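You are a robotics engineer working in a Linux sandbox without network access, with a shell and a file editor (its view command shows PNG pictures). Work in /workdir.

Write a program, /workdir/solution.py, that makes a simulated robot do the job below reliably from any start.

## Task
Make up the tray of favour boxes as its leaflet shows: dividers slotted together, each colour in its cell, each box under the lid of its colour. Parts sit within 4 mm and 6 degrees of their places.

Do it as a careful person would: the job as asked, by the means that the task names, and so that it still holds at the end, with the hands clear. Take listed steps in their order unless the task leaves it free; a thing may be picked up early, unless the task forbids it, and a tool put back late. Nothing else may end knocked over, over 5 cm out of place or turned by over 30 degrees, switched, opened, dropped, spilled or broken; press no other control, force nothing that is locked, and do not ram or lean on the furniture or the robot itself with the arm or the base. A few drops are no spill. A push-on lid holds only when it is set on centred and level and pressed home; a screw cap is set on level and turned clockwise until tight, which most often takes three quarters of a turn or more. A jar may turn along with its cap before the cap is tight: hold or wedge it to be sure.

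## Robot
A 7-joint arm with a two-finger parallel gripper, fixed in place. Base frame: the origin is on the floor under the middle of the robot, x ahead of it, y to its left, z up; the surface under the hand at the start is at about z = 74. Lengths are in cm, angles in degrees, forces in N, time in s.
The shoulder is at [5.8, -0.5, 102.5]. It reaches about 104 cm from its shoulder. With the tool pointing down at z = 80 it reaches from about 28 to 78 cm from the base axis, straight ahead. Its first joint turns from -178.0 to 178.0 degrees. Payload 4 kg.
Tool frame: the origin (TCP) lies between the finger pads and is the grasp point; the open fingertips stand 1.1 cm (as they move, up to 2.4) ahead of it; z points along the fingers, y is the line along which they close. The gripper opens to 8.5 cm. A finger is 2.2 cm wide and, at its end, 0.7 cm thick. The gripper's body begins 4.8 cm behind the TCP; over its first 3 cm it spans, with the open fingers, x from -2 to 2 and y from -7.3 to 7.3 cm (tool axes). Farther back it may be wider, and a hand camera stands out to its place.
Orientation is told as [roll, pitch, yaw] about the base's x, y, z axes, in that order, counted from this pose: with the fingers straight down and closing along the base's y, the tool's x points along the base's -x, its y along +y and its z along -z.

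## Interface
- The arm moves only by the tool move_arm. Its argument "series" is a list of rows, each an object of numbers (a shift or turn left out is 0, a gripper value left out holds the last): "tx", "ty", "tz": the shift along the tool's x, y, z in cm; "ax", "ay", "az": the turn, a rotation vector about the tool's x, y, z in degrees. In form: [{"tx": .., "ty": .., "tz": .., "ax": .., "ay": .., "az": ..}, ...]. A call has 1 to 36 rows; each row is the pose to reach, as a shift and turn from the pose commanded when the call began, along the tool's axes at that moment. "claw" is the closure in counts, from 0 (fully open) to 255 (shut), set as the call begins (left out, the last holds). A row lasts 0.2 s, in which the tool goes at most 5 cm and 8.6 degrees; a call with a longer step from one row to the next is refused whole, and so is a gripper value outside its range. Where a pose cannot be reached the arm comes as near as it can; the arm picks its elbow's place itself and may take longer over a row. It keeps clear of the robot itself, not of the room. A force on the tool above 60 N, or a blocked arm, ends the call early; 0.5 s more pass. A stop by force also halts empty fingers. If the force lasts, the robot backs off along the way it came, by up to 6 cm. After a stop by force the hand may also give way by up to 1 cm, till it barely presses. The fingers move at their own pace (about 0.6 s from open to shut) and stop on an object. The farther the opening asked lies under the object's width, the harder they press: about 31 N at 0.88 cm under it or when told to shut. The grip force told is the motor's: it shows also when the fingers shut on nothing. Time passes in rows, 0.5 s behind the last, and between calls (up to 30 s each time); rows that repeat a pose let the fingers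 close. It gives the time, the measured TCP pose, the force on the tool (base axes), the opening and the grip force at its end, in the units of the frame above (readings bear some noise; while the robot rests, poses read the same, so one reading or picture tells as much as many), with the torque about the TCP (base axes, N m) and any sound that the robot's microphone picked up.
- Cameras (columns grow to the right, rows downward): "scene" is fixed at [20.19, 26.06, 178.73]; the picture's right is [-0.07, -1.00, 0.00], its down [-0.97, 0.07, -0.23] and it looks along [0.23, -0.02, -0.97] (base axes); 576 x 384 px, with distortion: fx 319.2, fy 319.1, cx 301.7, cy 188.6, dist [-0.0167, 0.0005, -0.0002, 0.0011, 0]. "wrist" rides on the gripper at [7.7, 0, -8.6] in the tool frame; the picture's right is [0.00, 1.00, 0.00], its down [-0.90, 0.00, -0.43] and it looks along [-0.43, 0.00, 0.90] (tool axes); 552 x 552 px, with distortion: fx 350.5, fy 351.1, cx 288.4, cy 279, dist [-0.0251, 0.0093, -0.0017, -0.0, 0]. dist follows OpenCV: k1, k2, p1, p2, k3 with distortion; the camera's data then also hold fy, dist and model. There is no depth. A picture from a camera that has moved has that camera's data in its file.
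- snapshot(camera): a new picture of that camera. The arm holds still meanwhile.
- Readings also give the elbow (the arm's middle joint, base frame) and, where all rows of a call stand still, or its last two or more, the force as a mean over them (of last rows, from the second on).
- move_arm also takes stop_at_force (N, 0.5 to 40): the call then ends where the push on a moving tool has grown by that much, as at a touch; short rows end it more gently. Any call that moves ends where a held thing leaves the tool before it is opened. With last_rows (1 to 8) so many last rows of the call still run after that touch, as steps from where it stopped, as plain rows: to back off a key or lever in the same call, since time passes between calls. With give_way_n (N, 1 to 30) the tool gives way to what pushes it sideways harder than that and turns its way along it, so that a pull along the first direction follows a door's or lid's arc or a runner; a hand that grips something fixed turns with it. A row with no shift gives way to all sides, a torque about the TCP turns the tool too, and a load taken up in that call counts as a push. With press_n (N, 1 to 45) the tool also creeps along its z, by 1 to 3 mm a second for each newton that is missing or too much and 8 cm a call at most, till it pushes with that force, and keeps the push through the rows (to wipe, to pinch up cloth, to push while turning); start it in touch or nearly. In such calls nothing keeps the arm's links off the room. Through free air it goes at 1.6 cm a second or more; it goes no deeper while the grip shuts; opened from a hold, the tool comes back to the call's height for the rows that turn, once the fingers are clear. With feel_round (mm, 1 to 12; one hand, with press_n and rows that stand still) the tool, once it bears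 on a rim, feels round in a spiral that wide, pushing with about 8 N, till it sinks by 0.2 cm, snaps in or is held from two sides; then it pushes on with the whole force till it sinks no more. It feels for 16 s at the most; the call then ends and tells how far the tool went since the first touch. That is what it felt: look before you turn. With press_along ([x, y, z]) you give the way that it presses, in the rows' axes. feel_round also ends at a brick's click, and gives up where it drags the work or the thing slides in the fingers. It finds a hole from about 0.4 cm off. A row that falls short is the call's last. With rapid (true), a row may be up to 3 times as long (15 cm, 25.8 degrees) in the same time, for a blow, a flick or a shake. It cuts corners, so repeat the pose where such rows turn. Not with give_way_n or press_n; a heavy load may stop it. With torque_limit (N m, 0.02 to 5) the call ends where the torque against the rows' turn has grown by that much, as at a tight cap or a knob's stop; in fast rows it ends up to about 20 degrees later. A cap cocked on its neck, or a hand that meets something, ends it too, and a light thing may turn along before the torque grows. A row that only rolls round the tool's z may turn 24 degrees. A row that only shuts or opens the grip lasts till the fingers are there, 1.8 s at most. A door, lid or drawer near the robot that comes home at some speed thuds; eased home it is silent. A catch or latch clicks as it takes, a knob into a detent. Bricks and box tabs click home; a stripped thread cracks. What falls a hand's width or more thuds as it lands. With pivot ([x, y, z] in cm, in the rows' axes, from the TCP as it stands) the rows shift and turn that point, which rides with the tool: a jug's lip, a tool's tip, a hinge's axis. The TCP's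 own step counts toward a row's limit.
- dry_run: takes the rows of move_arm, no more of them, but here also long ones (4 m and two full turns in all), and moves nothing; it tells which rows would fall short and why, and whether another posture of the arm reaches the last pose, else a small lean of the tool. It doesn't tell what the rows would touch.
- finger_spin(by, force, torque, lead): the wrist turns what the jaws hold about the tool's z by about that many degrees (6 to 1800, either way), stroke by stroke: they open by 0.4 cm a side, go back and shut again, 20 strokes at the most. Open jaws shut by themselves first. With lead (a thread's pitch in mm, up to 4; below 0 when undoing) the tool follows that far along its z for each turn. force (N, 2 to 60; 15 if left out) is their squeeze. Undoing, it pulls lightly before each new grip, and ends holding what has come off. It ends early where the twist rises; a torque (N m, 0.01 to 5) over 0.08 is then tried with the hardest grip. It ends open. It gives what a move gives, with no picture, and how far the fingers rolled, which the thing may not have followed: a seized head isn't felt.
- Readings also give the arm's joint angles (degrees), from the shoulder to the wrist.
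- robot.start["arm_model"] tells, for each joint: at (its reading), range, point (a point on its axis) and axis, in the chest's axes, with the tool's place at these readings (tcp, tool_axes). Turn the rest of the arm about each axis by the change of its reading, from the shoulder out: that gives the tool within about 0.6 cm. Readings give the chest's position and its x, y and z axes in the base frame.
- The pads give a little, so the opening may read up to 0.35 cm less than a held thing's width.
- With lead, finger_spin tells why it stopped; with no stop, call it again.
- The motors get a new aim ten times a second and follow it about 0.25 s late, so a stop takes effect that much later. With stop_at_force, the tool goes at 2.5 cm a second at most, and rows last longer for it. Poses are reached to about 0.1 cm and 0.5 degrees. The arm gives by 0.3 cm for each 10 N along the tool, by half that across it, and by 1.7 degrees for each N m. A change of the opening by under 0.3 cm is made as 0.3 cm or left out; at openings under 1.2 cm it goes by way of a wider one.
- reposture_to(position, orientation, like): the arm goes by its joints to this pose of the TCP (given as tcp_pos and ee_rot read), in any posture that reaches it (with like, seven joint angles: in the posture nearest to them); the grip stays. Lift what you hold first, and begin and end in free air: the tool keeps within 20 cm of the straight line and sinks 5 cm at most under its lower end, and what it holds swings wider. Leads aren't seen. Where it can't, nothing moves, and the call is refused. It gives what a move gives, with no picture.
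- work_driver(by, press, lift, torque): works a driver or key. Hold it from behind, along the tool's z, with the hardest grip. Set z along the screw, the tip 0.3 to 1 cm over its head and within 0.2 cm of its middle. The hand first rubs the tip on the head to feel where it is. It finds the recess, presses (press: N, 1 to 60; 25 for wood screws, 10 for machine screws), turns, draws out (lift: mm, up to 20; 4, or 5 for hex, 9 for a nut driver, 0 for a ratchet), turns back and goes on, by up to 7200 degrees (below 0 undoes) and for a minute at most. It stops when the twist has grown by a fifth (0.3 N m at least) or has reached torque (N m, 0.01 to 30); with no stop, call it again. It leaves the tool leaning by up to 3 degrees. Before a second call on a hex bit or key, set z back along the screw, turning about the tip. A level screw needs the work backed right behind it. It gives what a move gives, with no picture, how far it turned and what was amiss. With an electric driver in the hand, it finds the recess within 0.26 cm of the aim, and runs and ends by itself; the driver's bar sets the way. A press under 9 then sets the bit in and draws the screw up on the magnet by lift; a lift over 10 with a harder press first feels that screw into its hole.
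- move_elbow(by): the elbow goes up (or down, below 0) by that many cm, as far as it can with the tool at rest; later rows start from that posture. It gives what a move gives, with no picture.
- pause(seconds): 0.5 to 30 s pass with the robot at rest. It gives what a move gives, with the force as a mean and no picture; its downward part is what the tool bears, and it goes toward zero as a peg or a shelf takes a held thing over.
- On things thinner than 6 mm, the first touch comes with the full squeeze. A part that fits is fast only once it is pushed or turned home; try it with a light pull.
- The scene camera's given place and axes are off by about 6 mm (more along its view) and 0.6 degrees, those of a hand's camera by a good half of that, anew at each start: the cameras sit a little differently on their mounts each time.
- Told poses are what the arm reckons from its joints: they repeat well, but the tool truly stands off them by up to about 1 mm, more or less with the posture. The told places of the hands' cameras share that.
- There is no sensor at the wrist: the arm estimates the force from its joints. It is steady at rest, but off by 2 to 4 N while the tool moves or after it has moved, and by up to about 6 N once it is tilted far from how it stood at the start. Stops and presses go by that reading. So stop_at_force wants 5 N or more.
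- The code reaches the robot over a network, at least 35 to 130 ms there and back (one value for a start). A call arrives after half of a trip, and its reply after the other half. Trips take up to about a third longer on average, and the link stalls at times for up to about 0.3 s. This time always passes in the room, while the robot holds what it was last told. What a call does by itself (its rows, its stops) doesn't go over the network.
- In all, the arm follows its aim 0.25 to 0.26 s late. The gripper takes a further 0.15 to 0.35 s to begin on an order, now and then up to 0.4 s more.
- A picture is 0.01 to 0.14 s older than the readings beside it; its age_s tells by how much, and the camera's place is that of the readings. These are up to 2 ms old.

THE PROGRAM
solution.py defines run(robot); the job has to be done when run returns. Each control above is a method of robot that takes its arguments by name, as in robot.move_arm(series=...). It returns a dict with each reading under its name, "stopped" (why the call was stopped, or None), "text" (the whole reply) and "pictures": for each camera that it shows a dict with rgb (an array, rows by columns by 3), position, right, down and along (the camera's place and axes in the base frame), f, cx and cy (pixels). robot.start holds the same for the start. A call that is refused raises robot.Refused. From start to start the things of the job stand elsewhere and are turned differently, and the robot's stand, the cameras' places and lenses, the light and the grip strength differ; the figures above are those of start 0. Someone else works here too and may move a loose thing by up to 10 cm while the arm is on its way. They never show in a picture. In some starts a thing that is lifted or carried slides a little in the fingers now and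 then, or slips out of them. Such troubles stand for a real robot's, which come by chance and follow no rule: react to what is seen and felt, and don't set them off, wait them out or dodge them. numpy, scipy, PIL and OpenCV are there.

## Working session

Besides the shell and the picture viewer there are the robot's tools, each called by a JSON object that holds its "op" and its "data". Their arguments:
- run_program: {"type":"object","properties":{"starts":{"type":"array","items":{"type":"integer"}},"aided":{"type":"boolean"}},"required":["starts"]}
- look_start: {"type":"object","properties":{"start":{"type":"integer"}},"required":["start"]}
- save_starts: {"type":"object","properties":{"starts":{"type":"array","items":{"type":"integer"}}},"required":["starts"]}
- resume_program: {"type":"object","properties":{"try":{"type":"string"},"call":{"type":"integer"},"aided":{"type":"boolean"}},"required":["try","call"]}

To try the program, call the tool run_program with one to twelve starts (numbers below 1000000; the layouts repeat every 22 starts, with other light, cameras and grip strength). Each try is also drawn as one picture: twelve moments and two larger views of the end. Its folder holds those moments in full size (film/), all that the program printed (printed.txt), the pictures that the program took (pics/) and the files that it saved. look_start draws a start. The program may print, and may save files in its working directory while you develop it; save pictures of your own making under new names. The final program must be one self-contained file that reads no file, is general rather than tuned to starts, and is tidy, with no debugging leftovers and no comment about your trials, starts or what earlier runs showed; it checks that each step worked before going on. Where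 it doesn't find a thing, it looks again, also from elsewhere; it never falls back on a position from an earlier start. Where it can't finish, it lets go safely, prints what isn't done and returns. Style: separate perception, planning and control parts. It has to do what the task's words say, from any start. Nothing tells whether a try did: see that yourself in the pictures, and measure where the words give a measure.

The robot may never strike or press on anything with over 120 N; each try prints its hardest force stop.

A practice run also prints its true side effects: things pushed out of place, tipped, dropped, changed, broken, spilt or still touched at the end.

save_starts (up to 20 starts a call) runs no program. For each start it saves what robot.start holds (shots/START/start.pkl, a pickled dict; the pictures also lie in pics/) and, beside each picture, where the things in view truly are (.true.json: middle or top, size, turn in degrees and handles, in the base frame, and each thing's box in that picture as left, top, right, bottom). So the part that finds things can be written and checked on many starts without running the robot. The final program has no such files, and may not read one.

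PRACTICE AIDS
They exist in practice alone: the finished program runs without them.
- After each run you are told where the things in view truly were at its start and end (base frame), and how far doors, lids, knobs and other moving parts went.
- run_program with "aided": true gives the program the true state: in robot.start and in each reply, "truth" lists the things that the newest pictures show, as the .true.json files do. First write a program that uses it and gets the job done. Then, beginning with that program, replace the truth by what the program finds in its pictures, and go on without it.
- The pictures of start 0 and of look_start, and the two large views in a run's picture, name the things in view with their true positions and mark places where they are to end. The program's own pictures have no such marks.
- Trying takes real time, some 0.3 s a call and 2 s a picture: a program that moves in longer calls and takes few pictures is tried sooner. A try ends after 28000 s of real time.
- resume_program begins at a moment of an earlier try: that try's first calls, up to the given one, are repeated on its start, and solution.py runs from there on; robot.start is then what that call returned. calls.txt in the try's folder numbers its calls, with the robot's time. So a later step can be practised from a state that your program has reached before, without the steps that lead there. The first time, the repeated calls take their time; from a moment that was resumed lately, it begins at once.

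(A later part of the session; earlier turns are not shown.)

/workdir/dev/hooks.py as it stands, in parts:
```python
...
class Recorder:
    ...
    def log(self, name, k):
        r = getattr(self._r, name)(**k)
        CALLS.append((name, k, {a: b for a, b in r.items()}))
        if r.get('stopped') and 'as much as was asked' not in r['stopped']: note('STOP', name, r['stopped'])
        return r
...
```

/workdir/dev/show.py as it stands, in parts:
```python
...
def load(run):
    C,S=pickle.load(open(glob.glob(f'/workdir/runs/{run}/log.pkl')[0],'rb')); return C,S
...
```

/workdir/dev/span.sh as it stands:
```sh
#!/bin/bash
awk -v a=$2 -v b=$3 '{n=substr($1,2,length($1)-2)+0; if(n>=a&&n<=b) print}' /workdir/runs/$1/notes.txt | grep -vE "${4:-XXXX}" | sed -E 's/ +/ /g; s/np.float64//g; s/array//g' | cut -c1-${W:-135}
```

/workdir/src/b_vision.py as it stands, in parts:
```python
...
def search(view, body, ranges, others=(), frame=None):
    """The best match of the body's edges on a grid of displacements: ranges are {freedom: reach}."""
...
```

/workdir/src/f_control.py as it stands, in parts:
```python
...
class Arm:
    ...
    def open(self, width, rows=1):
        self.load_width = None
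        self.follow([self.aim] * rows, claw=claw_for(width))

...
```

```bash
cd /workdir && W=140 dev/span.sh 024_start107 0 70 | head -30; python - <<'E'
import pickle,numpy as np
C,S=pickle.load(open('/workdir/runs/024_start107/log.pkl','rb'))
print([k+1 for k,c in enumerate(C[:50]) if c[0]=='snapshot'], S[0]['call'], list(S[0]['lost']), S[0]['parts'].get('rack'))
E
cat dev/lib.py
```

```text
[13] leaflet 0.85 ['red', 'yellow', 'green', 'pink', 'blue', 'white'] [62.02 52.89 75.2 ] -44.67
[23] survey [ 0.27 0.31 0.12 0.24 0.1 -0.13] 0.35 11
[42] loaded tray 0.97 [-0.01 -0.02 -0.01] -0.08 1 [0.33, 0.35, 0.36, 0.37, 0.61, 0.81, 0.92, 0.92, 0.97, 0.97]
[42] rack sup 0.78 view 1.00 brown mis 0.5 at [58.57 36.78 74. ] yaw 135.1 d [-0. 0.01 -0. ] r [-0. 0. 0.1]
[42] rack sup 0.87 view 1.00 brown mis 0.7 at [58.63 36.75 74. ] yaw 135.0 d [ 0.05 -0.02 0. ] r [ 0. -0. 0.02]
[42] fallen 0.44 0.35 0.27 0.49 0.24 0.24
[42] slots 73 -26
[42] fallen long divider 0.49 [60.95 38.85 76.1 ] 38.91
[66] loaded tray 0.95 [ 0.04 0.04 -0.03] 0.05 1 [0.16, 0.18, 0.2, 0.21, 0.22, 0.25, 0.3, 0.32, 0.33, 0.33, 0.46, 0.48, 0.75, 0.9, 0.9, 0.9, 
[66] rack sup 0.79 view 0.72 brown mis 0.5 at [58.53 36.76 74. ] yaw 135.4 d [-0.09 0.01 0. ] r [-0. 0. 0.35]
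[66] rack sup 0.00 view 0.00 brown mis inf at [58.62 36.76 74. ] yaw 135.0 d [0. 0. 0.] r [0. 0. 0.]
[66] rack sup 0.00 view 0.00 brown mis inf at [58.62 36.76 74. ] yaw 135.0 d [0. 0. 0.] r [0. 0. 0.]
[66] rack sup 0.71 view 0.72 brown mis 0.5 at [58.42 37.02 74. ] yaw 134.5 d [-0.2 0.26 0. ] r [ 0. 0. -0.47]
[66] fallen 0.28 0.29 0.07 0.33 0.21 0.35
[66] slots 0 -47
[66] fallen long divider 0.35 [52.74 28.39 75.41] 98.82
 File "solution.py", line 2316, in dev_run
 job.work(); print('DONE', dict(job.setbacks))
 ~~~~~~~~^^
 File "solution.py", line 2221, in work
 if not self.act():
 ~~~~~~~~^^
 File "solution.py", line 2312, in logged
 return act()
 File "solution.py", line 2206, in act
 self.find(next(iter(table.lost)))
 ~~~~~~~~~^^^^^^^^^^^^^^^^^^^^^^^^
 File "solution.py", line 2003, in find
 raise Unfinished(f"the {name} was not found")
<run_path>.Unfinished: the long divider was not found
[5, 7, 9, 13, 17, 19, 21, 23, 38, 40] 23 ['long divider', 'first short divider', 'second short divider', 'red box', 'yellow box', 'blue box'] (array([58.5740908 , 36.77077339, 74.00046816]), array([[-7.06730479e-01, -7.07482883e-01, -3.41916373e-05],
       [ 7.07482883e-01, -7.06730479e-01, -1.06517532e-05],
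       [-1.66283391e-05, -3.17179167e-05,  9.99999999e-01]]))
import pickle, json, glob, sys, os, numpy as np, cv2
np.set_printoptions(precision=3,suppress=True,linewidth=170)
for f in sorted(glob.glob('/workdir/src/*.py')): exec(compile(open(f).read(),f,'exec'))
def read_pose(r): return Pose(r['tcp_pos'],Rotation.from_euler('xyz',r['ee_rot'],degrees=True).as_matrix()@TOOL_DOWN)
def mkview(r,pic,mount=np.zeros(6)): return View(pic,Body(hand_shape(r['grip_width']),read_pose(r)),mount)
def draw(view,bodies,scale=2,others=None,hand=False):
    im=cv2.resize(np.clip(view.rgb,0,255).astype(np.uint8)[...,::-1],None,fx=scale,fy=scale,interpolation=cv2.INTER_CUBIC)
    for b in bodies:
        t=Trace(view,b,[o for o in (bodies if others is None else others) if o is not b],3)
        if not len(t.index): continue
        off,f=t.nearest_edges(1.0)
        for p,ok in zip(t.pixels,f&(abs(off)<.9)):
            cv2.circle(im,tuple(int(v) for v in np.round(((p+.5)*scale-.5)*16)),14,(0,255,0) if ok else (255,0,255),-1,cv2.LINE_AA,4)
    if hand:
        u,v=np.meshgrid(np.arange(0,552,2.),np.arange(0,552,2.)); d=np.c_[(np.c_[u.ravel(),v.ravel()]-view.centre)/view.focal,np.ones(u.size)]
        m=view.hand.hides(view.camera.apply(d*30),view.camera.t,0.1).reshape(u.shape).astype(np.uint8)
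        m=cv2.resize(m,im.shape[1::-1],interpolation=cv2.INTER_NEAREST)
        cv2.drawContours(im,cv2.findContours(m,cv2.RETR_LIST,cv2.CHAIN_APPROX_NONE)[0],-1,(0,255,255),1)
    return im
def sheet(ims,cols,out='/workdir/tmp/m1.png'):
    ims=list(ims)
    while len(ims)%cols: ims.append(ims[0]*0)
    cv2.imwrite(out,np.vstack([np.hstack(ims[i:i+cols]) for i in range(0,len(ims),cols)]))
def true_body(t): return Body(tshape(t["name"]),Pose.flat(t['centre'][0],t['centre'][1],t['foot_top_z'][0],t['yaw']))
def tshape(n): return TRAY if 'tray' in n else LID if 'lid' in n else BOX if 'box' in n else LONG if 'long' in n else SHORT if 'short' in n else RACK
def note(*a): pass
```

```bash
cd /workdir && python - <<'E'
import pickle,numpy as np
np.set_printoptions(precision=0,suppress=True,linewidth=200)
C,S=pickle.load(open('/workdir/runs/024_start107/log.pkl','rb'))
for k in range(0,45):
    n,a,r=C[k]
    if 'tcp_pos' in r: print(k+1,len(a.get('series',[])),np.array(r['tcp_pos']),np.array(r['ee_rot']),np.array(r['joint angles']),(r['stopped'] or '')[:80], '|', r['text'][:0])
print(C[0][2]['text'][:900])
E
head -8 runs/024_start107/calls.txt | cut -c1-200; python -c "
import pickle,glob
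" 
```

```text
1 2 [ 46.  -6. 108.] [ 0. -0. -0.] [118. -43.  79.  88.  43.  99. 146.]  | 
2 20 [ 30.  31. 108.] [  0.   0. -77.] [175. -31.  91.  90.  32.  90.  19.]  | 
3 12 [ 41.  29. 108.] [  -0.    0. -122.] [175. -41.  93.  78.  42.  97. -17.]  | 
4 11 [ 56.   0. 108.] [  0.   0. 180.] [143. -42. 103.  68.  42.  98. -29.]  | 
6 9 [ 68. -23. 108.] [  0.  14. 160.] [138. -51. 109.  44.  55.  93. -20.]  | 
8 11 [ 72.   8. 108.] [   0.   14. -173.] [164. -52. 108.  45.  56.  93. -21.]  | 
10 11 [ 65.  24. 108.] [   0.   14. -158.] [175. -55.  93.  51.  67.  97. -28.]  | 
11 15 [ 65.  25. 108.] [  -0.   14. -157.] [175. -56.  89.  52.  69.  98. -28.]  | 
12 4 [ 67.  24. 108.] [   0.   35. -159.] [160. -54.  86.  81.  80.  74. -45.]  | 
14 7 [ 49.  24. 108.] [   0.    1. -151.] [171. -49.  88.  70.  51. 104. -37.]  | 
15 20 [49. 24. 94.] [-0.  0. 91.] [ 174.  -42.  121.   88.   38.   72. -148.]  | 
16 4 [49. 24. 92.] [-0.  0. 74.] [ 176.  -41.  126.   89.   36.   68. -163.]  | 
18 16 [49. 24. 86.] [  0.   0. 164.] [170. -57. 109.  94.  57.  72. -89.]  | 
20 16 [49. 24. 92.] [   0.    0. -106.] [168. -63.  90.  90.  63.  90.  -4.]  | 
22 16 [49. 24. 85.] [  0.  -0. -16.] [169. -77.  83.  95.  76.  95.  79.]  | 
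24 20 [52. 27. 88.] [  0.  -3. -88.] [176. -70.  91.  83.  71.  94.  14.]  | 
25 18 [52. 27. 88.] [  0.  -2. -90.] [175. -68.  94.  82.  68.  91.  13.]  | 
26 5 [52. 27. 88.] [  0.  -2. -90.] [175. -68.  94.  83.  69.  91.  13.]  | 
27 15 [52. 27. 88.] [  0.  -2. -90.] [175. -68.  94.  82.  69.  91.  14.]  | 
28 20 [52. 27. 88.] [  0.  -2. -93.] [175. -68.  94.  82.  68.  91.  12.]  | 
29 18 [52. 27. 88.] [  0.  -2. -94.] [175. -68.  94.  81.  68.  91.  11.]  | 
30 5 [53. 27. 88.] [  0.  -2. -94.] [175. -68.  95.  81.  68.  91.  10.]  | 
31 16 [53. 27. 88.] [  1.  -2. -94.] [175. -68.  94.  81.  68.  91.  11.]  | 
32 20 [53. 27. 89.] [  1.  -2. -98.] [175. -66.  97.  80.  66.  90.   8.]  | 
33 19 [55. 27. 89.] [  -0.   -2. -112.] [175. -69.  94.  76.  68.  94.  -3.]  | 
34 4 [55. 27. 89.] [   0.   -2. -112.] [175. -68.  95.  75.  67.  93.  -2.]  | 
35 16 [56. 26. 90.] [   0.   -2. -110.] [175. -68.  94.  74.  68.  94.   1.]  | 
36 20 [53. 25. 93.] [ -0.  -7. 129.] [ 168.  -58.  103.   79.   49.   82. -112.]  | 
37 11 [52. 24. 94.] [ -0. -10.  73.] [ 163.  -45.  112.   91.   40.   65. -164.]  | 
39 16 [52. 24. 94.] [  0. -10. 163.] [171. -62.  97.  72.  52.  95. -79.]  | 
41 16 [52. 25. 94.] [   0.  -10. -159.] [175. -66.  91.  69.  61. 104. -46.]  | 
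42 20 [52. 24. 94.] [   0.  -10. -155.] [176. -64.  95.  69.  58. 102. -40.]  | 
43 20 [52. 25. 94.] [  -0.  -10. -157.] [175. -65.  95.  68.  58. 102. -42.]  | 
44 6 [53. 25. 94.] [  -1.   -9. -158.] [175. -64.  95.  69.  58. 101. -42.]  | 
45 11 [53. 25. 94.] [  -0.   -9. -157.] [175. -64.  95.  68.  58. 101. -42.]  | 
time_s: 1.0
tcp_pos: [45.55, -6.48, 108.04]
ee_rot: [0.1, -0.1, -0.1]
wrist_force: [0.7, -0.6, -2.0]
ft_torque: [-0.05, 0.05, 0.07]
grip_width: 8.51
gripper_force: 0.1
joint angles: [118.0, -43.0, 79.2, 87.7, 42.7, 98.8, 145.5]
elbow: [20.2, -24.4, 133.7]
joints allow a turn about the tool's z of: [360.0, -40.0]
chest position: [-0.01, -0.0, 102.48]
chest axes: [[1.0, 0.0, 0.0], [0.0, 1.0, 0.0], [0.0, 0.0, 1.0]]
1 1.0 s move_arm
2 5.2 s move_arm
3 7.5 s move_arm
4 10.3 s move_arm
5 10.5 s snapshot
6 12.9 s move_arm
7 13.1 s snapshot
8 16.0 s move_arm
```

View /workdir/runs/024_start107/film.png

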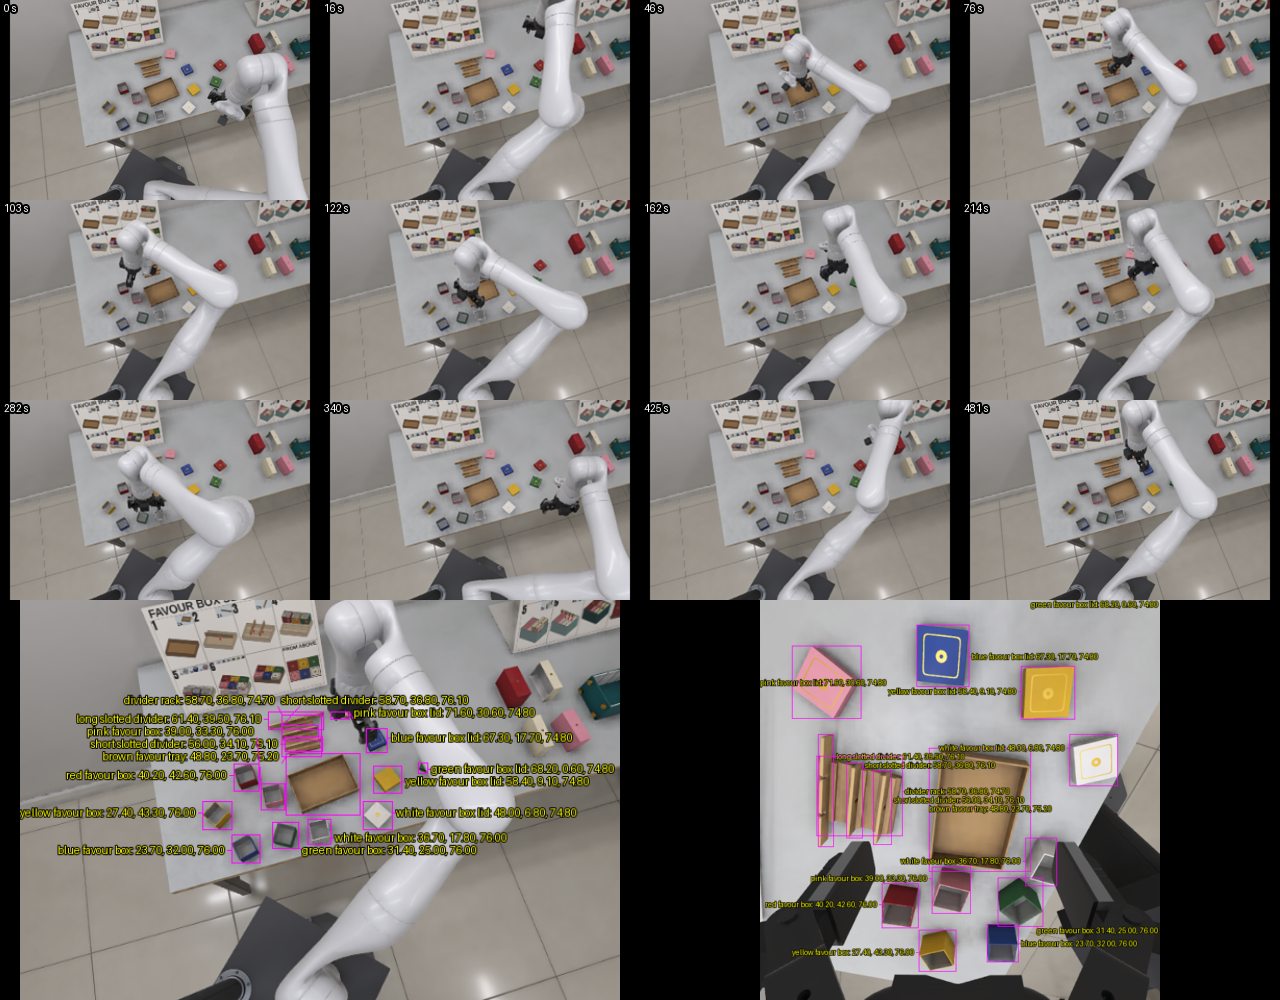

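```bash
cd /workdir && python - <<'E'
import pickle,numpy as np,glob,re
np.set_printoptions(precision=0,suppress=True,linewidth=200)
J={}
for f in glob.glob('shots/*/start.pkl'):
    s=pickle.load(open(f,'rb')); J[int(f.split('/')[1])]=(s['joint angles'],s['tcp_pos'])
for f in glob.glob('runs/02*/log.pkl')+glob.glob('runs/018*/log.pkl'):
    C,S=pickle.load(open(f,'rb')); k=int(re.search(r'start(\d+)',f)[1])
    if k not in J and S and not S[0].get('base'): J[k]=(C[0][2]['joint angles'],C[0][2]['tcp_pos'])
A=np.array([j for j,_ in J.values()]); print(len(A)); print(A.min(0),A.max(0))
for k,(j,p) in sorted(J.items()):
    if j[1]<10 or abs(j[2])>70 or j[3]<0 or j[5]<0: print(k,np.array(j),np.array(p))
print(np.percentile(A,[5,50,95],axis=0))
s=pickle.load(open('shots/0/start.pkl','rb')); print(s['arm_model'])
C,S=pickle.load(open('runs/022_start48/log.pkl','rb'))
for k in list(range(0,24,3))+list(range(30,360,40)):
    r=C[k][2]
    if 'tcp_pos' in r: print(k,np.array(r['tcp_pos']),np.array(r['ee_rot']),np.array(r['joint angles']))
E
```

```text
70
[ -46.  -43.  -94.   65.  -20.   66. -162.] [118.  41.  79. 102.  43.  99. 156.]
29 [-46.  41. -94.  86.  41.  95. 136.] [ 46.   2. 107.]
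49 [-38.  24. -79.  90.  24.  86. 138.] [ 41.  10. 108.]
57 [-33.  26. -71.  85.  25.  86. 142.] [ 45.   9. 108.]
63 [-33.  36. -73.  74.  34.  93. 146.] [ 51.   4. 108.]
107 [118. -43.  79.  88.  43.  99. 146.] [ 46.  -6. 108.]
[[ -33.   13.  -69.   68.   -7.   69. -145.]
 [  19.   22.  -14.   84.    6.   82.  138.]
 [  77.   36.   37.   96.   30.   89.  152.]]
{'at': [-22.58, 37.16, -54.53, 82.21, 30.32, 76.1, 146.3], 'range': [[-175.0, 175.0], [-126.0, 126.0], [-175.0, 175.0], [2.0, 145.0], [-175.0, 175.0], [-117.0, 117.0], [-175.0, 175.0]], 'point': [[6.0, 0.0, -12.84], [5.79, -0.5, 0.0], [17.28, -5.96, 16.77], [28.77, -10.34, 33.85], [45.38, 1.37, 29.18], [53.94, 7.08, 26.64], [53.93, 7.13, 9.9]], 'axis': [[0.0, 0.0, 1.0], [0.3839, 0.9234, 0.0], [-0.5577, 0.2319, -0.797], [-0.3766, 0.785, 0.4919], [-0.8085, -0.5378, 0.2391], [-0.5535, 0.8329, 0.002], [0.0002, -0.0023, 1.0]], 'slides': [False, False, False, False, False, False, False], 'tcp': [53.92, 7.16, -4.31], 'tool_axes': [[-1.0, 0.0017, 0.0002], [0.0017, 1.0, 0.0023], [-0.0002, 0.0023, -1.0]]}
0 [ 55.  -5. 108.] [ 0. -0.  0.] [  21.   28.   46.   70.  -20.   89. -158.]
3 [ 23.  47. 108.] [   0.   -0. -110.] [ 62.  27. -14.  66.   7.  88.  -5.]
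9 [ 68. -23. 108.] [ -0.  14. 160.] [-14.  40.  16.  44. -12.  83.   6.]
15 [ 38.  58. 108.] [   0.   14. -119.] [60. 40. -2. 44.  2. 82. -1.]
21 [50. 26. 92.] [ 0.  0. 75.] [  51.   36.   36.   86.  -22.   66. -116.]
30 [67. 43. 83.] [ -8.  -0. 133.] [ 37.  69.  12.  28. -13.  75. -77.]
70 [64. 42. 80.] [ -2.  -0. 133.] [ 39.  70.  15.  30. -14.  79. -78.]
150 [53. 49. 84.] [   0.   -0. -146.] [ 44.  63.  -7.  40.   6.  77. -14.]
190 [49. 40. 84.] [  -0.   -0. -112.] [ 33.  51. -20.  70.  17.  62.  14.]
230 [87. 13. 82.] [  -0.   40. -126.] [-12.  76. -39.  37.   5.  50.  59.]
270 [69. -5. 79.] [  -0.    0. -154.] [  5.  59.  22.  60. -21.  64.  42.]
310 [47. 26. 83.] [   0.   -0. -136.] [ 45.  38.  19.  96. -16.  48.  25.]
350 [44. 24. 81.] [  -0.    0. -135.] [ 36.  36.   7. 105.  -7.  38.  19.]
```

{"op": "save_starts", "data": {"starts": [200,201,202,203,204,205,206,207,208,209,210,211,212,213,214,215,216,217,218,219]}}

```text
shots/200: start.pkl, pics/000_scene.true.json, pics/000_wrist.true.json
shots/201: start.pkl, pics/000_scene.true.json, pics/000_wrist.true.json
shots/202: start.pkl, pics/000_scene.true.json, pics/000_wrist.true.json
shots/203: start.pkl, pics/000_scene.true.json, pics/000_wrist.true.json
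shots/204: start.pkl, pics/000_scene.true.json, pics/000_wrist.true.json
shots/205: start.pkl, pics/000_scene.true.json, pics/000_wrist.true.json
shots/206: start.pkl, pics/000_scene.true.json, pics/000_wrist.true.json
shots/207: start.pkl, pics/000_scene.true.json, pics/000_wrist.true.json
shots/208: start.pkl, pics/000_scene.true.json, pics/000_wrist.true.json
shots/209: start.pkl, pics/000_scene.true.json, pics/000_wrist.true.json
shots/210: start.pkl, pics/000_scene.true.json, pics/000_wrist.true.json
shots/211: start.pkl, pics/000_scene.true.json, pics/000_wrist.true.json
shots/212: start.pkl, pics/000_scene.true.json, pics/000_wrist.true.json
shots/213: start.pkl, pics/000_scene.true.json, pics/000_wrist.true.json
shots/214: start.pkl, pics/000_scene.true.json, pics/000_wrist.true.json
shots/215: start.pkl, pics/000_scene.true.json, pics/000_wrist.true.json
shots/216: start.pkl, pics/000_scene.true.json, pics/000_wrist.true.json
shots/217: start.pkl, pics/000_scene.true.json, pics/000_wrist.true.json
shots/218: start.pkl, pics/000_scene.true.json, pics/000_wrist.true.json
shots/219: start.pkl, pics/000_scene.true.json, pics/000_wrist.true.json
```

{"op": "save_starts", "data": {"starts": [220,221,222,223,224,225,226,227,228,229,230,231,232,233,234,235,236,237,238,239]}}

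```text
shots/220: start.pkl, pics/000_scene.true.json, pics/000_wrist.true.json
shots/221: start.pkl, pics/000_scene.true.json, pics/000_wrist.true.json
shots/222: start.pkl, pics/000_scene.true.json, pics/000_wrist.true.json
shots/223: start.pkl, pics/000_scene.true.json, pics/000_wrist.true.json
shots/224: start.pkl, pics/000_scene.true.json, pics/000_wrist.true.json
shots/225: start.pkl, pics/000_scene.true.json, pics/000_wrist.true.json
shots/226: start.pkl, pics/000_scene.true.json, pics/000_wrist.true.json
shots/227: start.pkl, pics/000_scene.true.json, pics/000_wrist.true.json
shots/228: start.pkl, pics/000_scene.true.json, pics/000_wrist.true.json
shots/229: start.pkl, pics/000_scene.true.json, pics/000_wrist.true.json
shots/230: start.pkl, pics/000_scene.true.json, pics/000_wrist.true.json
shots/231: start.pkl, pics/000_scene.true.json, pics/000_wrist.true.json
shots/232: start.pkl, pics/000_scene.true.json, pics/000_wrist.true.json
shots/233: start.pkl, pics/000_scene.true.json, pics/000_wrist.true.json
shots/234: start.pkl, pics/000_scene.true.json, pics/000_wrist.true.json
shots/235: start.pkl, pics/000_scene.true.json, pics/000_wrist.true.json
shots/236: start.pkl, pics/000_scene.true.json, pics/000_wrist.true.json
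shots/237: start.pkl, pics/000_scene.true.json, pics/000_wrist.true.json
shots/238: start.pkl, pics/000_scene.true.json, pics/000_wrist.true.json
shots/239: start.pkl, pics/000_scene.true.json, pics/000_wrist.true.json
```

{"op": "save_starts", "data": {"starts": [240,241,242,243,244,245,246,247,248,249,250,251,252,253,254,255,256,257,258,259]}}

```text
shots/240: start.pkl, pics/000_scene.true.json, pics/000_wrist.true.json
shots/241: start.pkl, pics/000_scene.true.json, pics/000_wrist.true.json
shots/242: start.pkl, pics/000_scene.true.json, pics/000_wrist.true.json
shots/243: start.pkl, pics/000_scene.true.json, pics/000_wrist.true.json
shots/244: start.pkl, pics/000_scene.true.json, pics/000_wrist.true.json
shots/245: start.pkl, pics/000_scene.true.json, pics/000_wrist.true.json
shots/246: start.pkl, pics/000_scene.true.json, pics/000_wrist.true.json
shots/247: start.pkl, pics/000_scene.true.json, pics/000_wrist.true.json
shots/248: start.pkl, pics/000_scene.true.json, pics/000_wrist.true.json
shots/249: start.pkl, pics/000_scene.true.json, pics/000_wrist.true.json
shots/250: start.pkl, pics/000_scene.true.json, pics/000_wrist.true.json
shots/251: start.pkl, pics/000_scene.true.json, pics/000_wrist.true.json
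shots/252: start.pkl, pics/000_scene.true.json, pics/000_wrist.true.json
shots/253: start.pkl, pics/000_scene.true.json, pics/000_wrist.true.json
shots/254: start.pkl, pics/000_scene.true.json, pics/000_wrist.true.json
shots/255: start.pkl, pics/000_scene.true.json, pics/000_wrist.true.json
shots/256: start.pkl, pics/000_scene.true.json, pics/000_wrist.true.json
shots/257: start.pkl, pics/000_scene.true.json, pics/000_wrist.true.json
shots/258: start.pkl, pics/000_scene.true.json, pics/000_wrist.true.json
shots/259: start.pkl, pics/000_scene.true.json, pics/000_wrist.true.json
```

{"op": "save_starts", "data": {"starts": [260,261,262,263,264,265,266,267,268,269,270,271,272,273,274,275,276,277,278,279]}}

```text
shots/260: start.pkl, pics/000_scene.true.json, pics/000_wrist.true.json
shots/261: start.pkl, pics/000_scene.true.json, pics/000_wrist.true.json
shots/262: start.pkl, pics/000_scene.true.json, pics/000_wrist.true.json
shots/263: start.pkl, pics/000_scene.true.json, pics/000_wrist.true.json
shots/264: start.pkl, pics/000_scene.true.json, pics/000_wrist.true.json
shots/265: start.pkl, pics/000_scene.true.json, pics/000_wrist.true.json
shots/266: start.pkl, pics/000_scene.true.json, pics/000_wrist.true.json
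shots/267: start.pkl, pics/000_scene.true.json, pics/000_wrist.true.json
shots/268: start.pkl, pics/000_scene.true.json, pics/000_wrist.true.json
shots/269: start.pkl, pics/000_scene.true.json, pics/000_wrist.true.json
shots/270: start.pkl, pics/000_scene.true.json, pics/000_wrist.true.json
shots/271: start.pkl, pics/000_scene.true.json, pics/000_wrist.true.json
shots/272: start.pkl, pics/000_scene.true.json, pics/000_wrist.true.json
shots/273: start.pkl, pics/000_scene.true.json, pics/000_wrist.true.json
shots/274: start.pkl, pics/000_scene.true.json, pics/000_wrist.true.json
shots/275: start.pkl, pics/000_scene.true.json, pics/000_wrist.true.json
shots/276: start.pkl, pics/000_scene.true.json, pics/000_wrist.true.json
shots/277: start.pkl, pics/000_scene.true.json, pics/000_wrist.true.json
shots/278: start.pkl, pics/000_scene.true.json, pics/000_wrist.true.json
shots/279: start.pkl, pics/000_scene.true.json, pics/000_wrist.true.json
```

{"op": "save_starts", "data": {"starts": [280,281,282,283,284,285,286,287,288,289,290,291,292,293,294,295,296,297,298,299]}}

```text
shots/280: start.pkl, pics/000_scene.true.json, pics/000_wrist.true.json
shots/281: start.pkl, pics/000_scene.true.json, pics/000_wrist.true.json
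shots/282: start.pkl, pics/000_scene.true.json, pics/000_wrist.true.json
shots/283: start.pkl, pics/000_scene.true.json, pics/000_wrist.true.json
shots/284: start.pkl, pics/000_scene.true.json, pics/000_wrist.true.json
shots/285: start.pkl, pics/000_scene.true.json, pics/000_wrist.true.json
shots/286: start.pkl, pics/000_scene.true.json, pics/000_wrist.true.json
shots/287: start.pkl, pics/000_scene.true.json, pics/000_wrist.true.json
shots/288: start.pkl, pics/000_scene.true.json, pics/000_wrist.true.json
shots/289: start.pkl, pics/000_scene.true.json, pics/000_wrist.true.json
shots/290: start.pkl, pics/000_scene.true.json, pics/000_wrist.true.json
shots/291: start.pkl, pics/000_scene.true.json, pics/000_wrist.true.json
shots/292: start.pkl, pics/000_scene.true.json, pics/000_wrist.true.json
shots/293: start.pkl, pics/000_scene.true.json, pics/000_wrist.true.json
shots/294: start.pkl, pics/000_scene.true.json, pics/000_wrist.true.json
shots/295: start.pkl, pics/000_scene.true.json, pics/000_wrist.true.json
shots/296: start.pkl, pics/000_scene.true.json, pics/000_wrist.true.json
shots/297: start.pkl, pics/000_scene.true.json, pics/000_wrist.true.json
shots/298: start.pkl, pics/000_scene.true.json, pics/000_wrist.true.json
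shots/299: start.pkl, pics/000_scene.true.json, pics/000_wrist.true.json
```

```bash
cd /workdir && ls && ls shots | wc -l && python3 -c "
import pickle,glob
rows=[]
for p in sorted(glob.glob('shots/*/start.pkl'),key=lambda s:int(s.split('/')[1])):
    d=pickle.load(open(p,'rb'))
    j=d['joint angles'] if 'joint angles' in d else d.get('joint_angles')
    n=int(p.split('/')[1])
    if j[1]<5 or abs(j[2])>100 or j[5]<40 or abs(j[0])>90 or j[3]<40 or abs(j[4])>60: print(n,j,d['tcp_pos'])
print(list(d.keys()))
print(d['arm_model'])
"
```

```text
__pycache__
dev
old
pics
runs
shots
solution.py
src
start0
tmp
140
210 [129.0, -41.8, 87.1, 96.4, 41.8, 87.1, 134.5] [45.93, 2.05, 102.17]
213 [119.8, -46.8, 78.2, 92.2, 46.0, 97.0, 140.4] [45.68, -5.5, 105.12]
220 [126.2, -45.4, 79.9, 92.7, 44.8, 95.2, 134.7] [46.0, -0.66, 104.86]
282 [117.9, -43.6, 79.7, 89.2, 43.1, 97.6, 145.0] [45.54, -6.47, 107.06]
['stopped', 'text', 'time_s', 'tcp_pos', 'ee_rot', 'wrist_force', 'ft_torque', 'grip_width', 'gripper_force', 'joint angles', 'elbow', 'chest position', 'chest axes', 'pictures', 'arm_model']
{'at': [15.15, 19.85, -23.21, 80.19, 7.74, 81.52, 141.68], 'range': [[-175.0, 175.0], [-126.0, 126.0], [-175.0, 175.0], [2.0, 145.0], [-175.0, 175.0], [-117.0, 117.0], [-175.0, 175.0]], 'point': [[6.0, 0.0, -12.84], [6.14, -0.52, 0.0], [13.2, 0.73, 19.79], [19.72, 3.1, 39.66], [35.52, 16.38, 36.67], [43.74, 22.88, 35.11], [43.72, 22.9, 18.37]], 'axis': [[0.0, 0.0, 1.0], [-0.2614, 0.9652, 0.0], [-0.3278, -0.0888, -0.9406], [-0.598, 0.7903, 0.1338], [-0.7766, -0.6126, 0.1473], [-0.6193, 0.7852, 0.0006], [0.0003, -0.0005, 1.0]], 'slides': [False, False, False, False, False, False, False], 'tcp': [43.72, 22.91, 4.16], 'tool_axes': [[-1.0, 0.001, 0.0003], [0.001, 1.0, 0.0005], [-0.0003, 0.0005, -1.0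]]}
```

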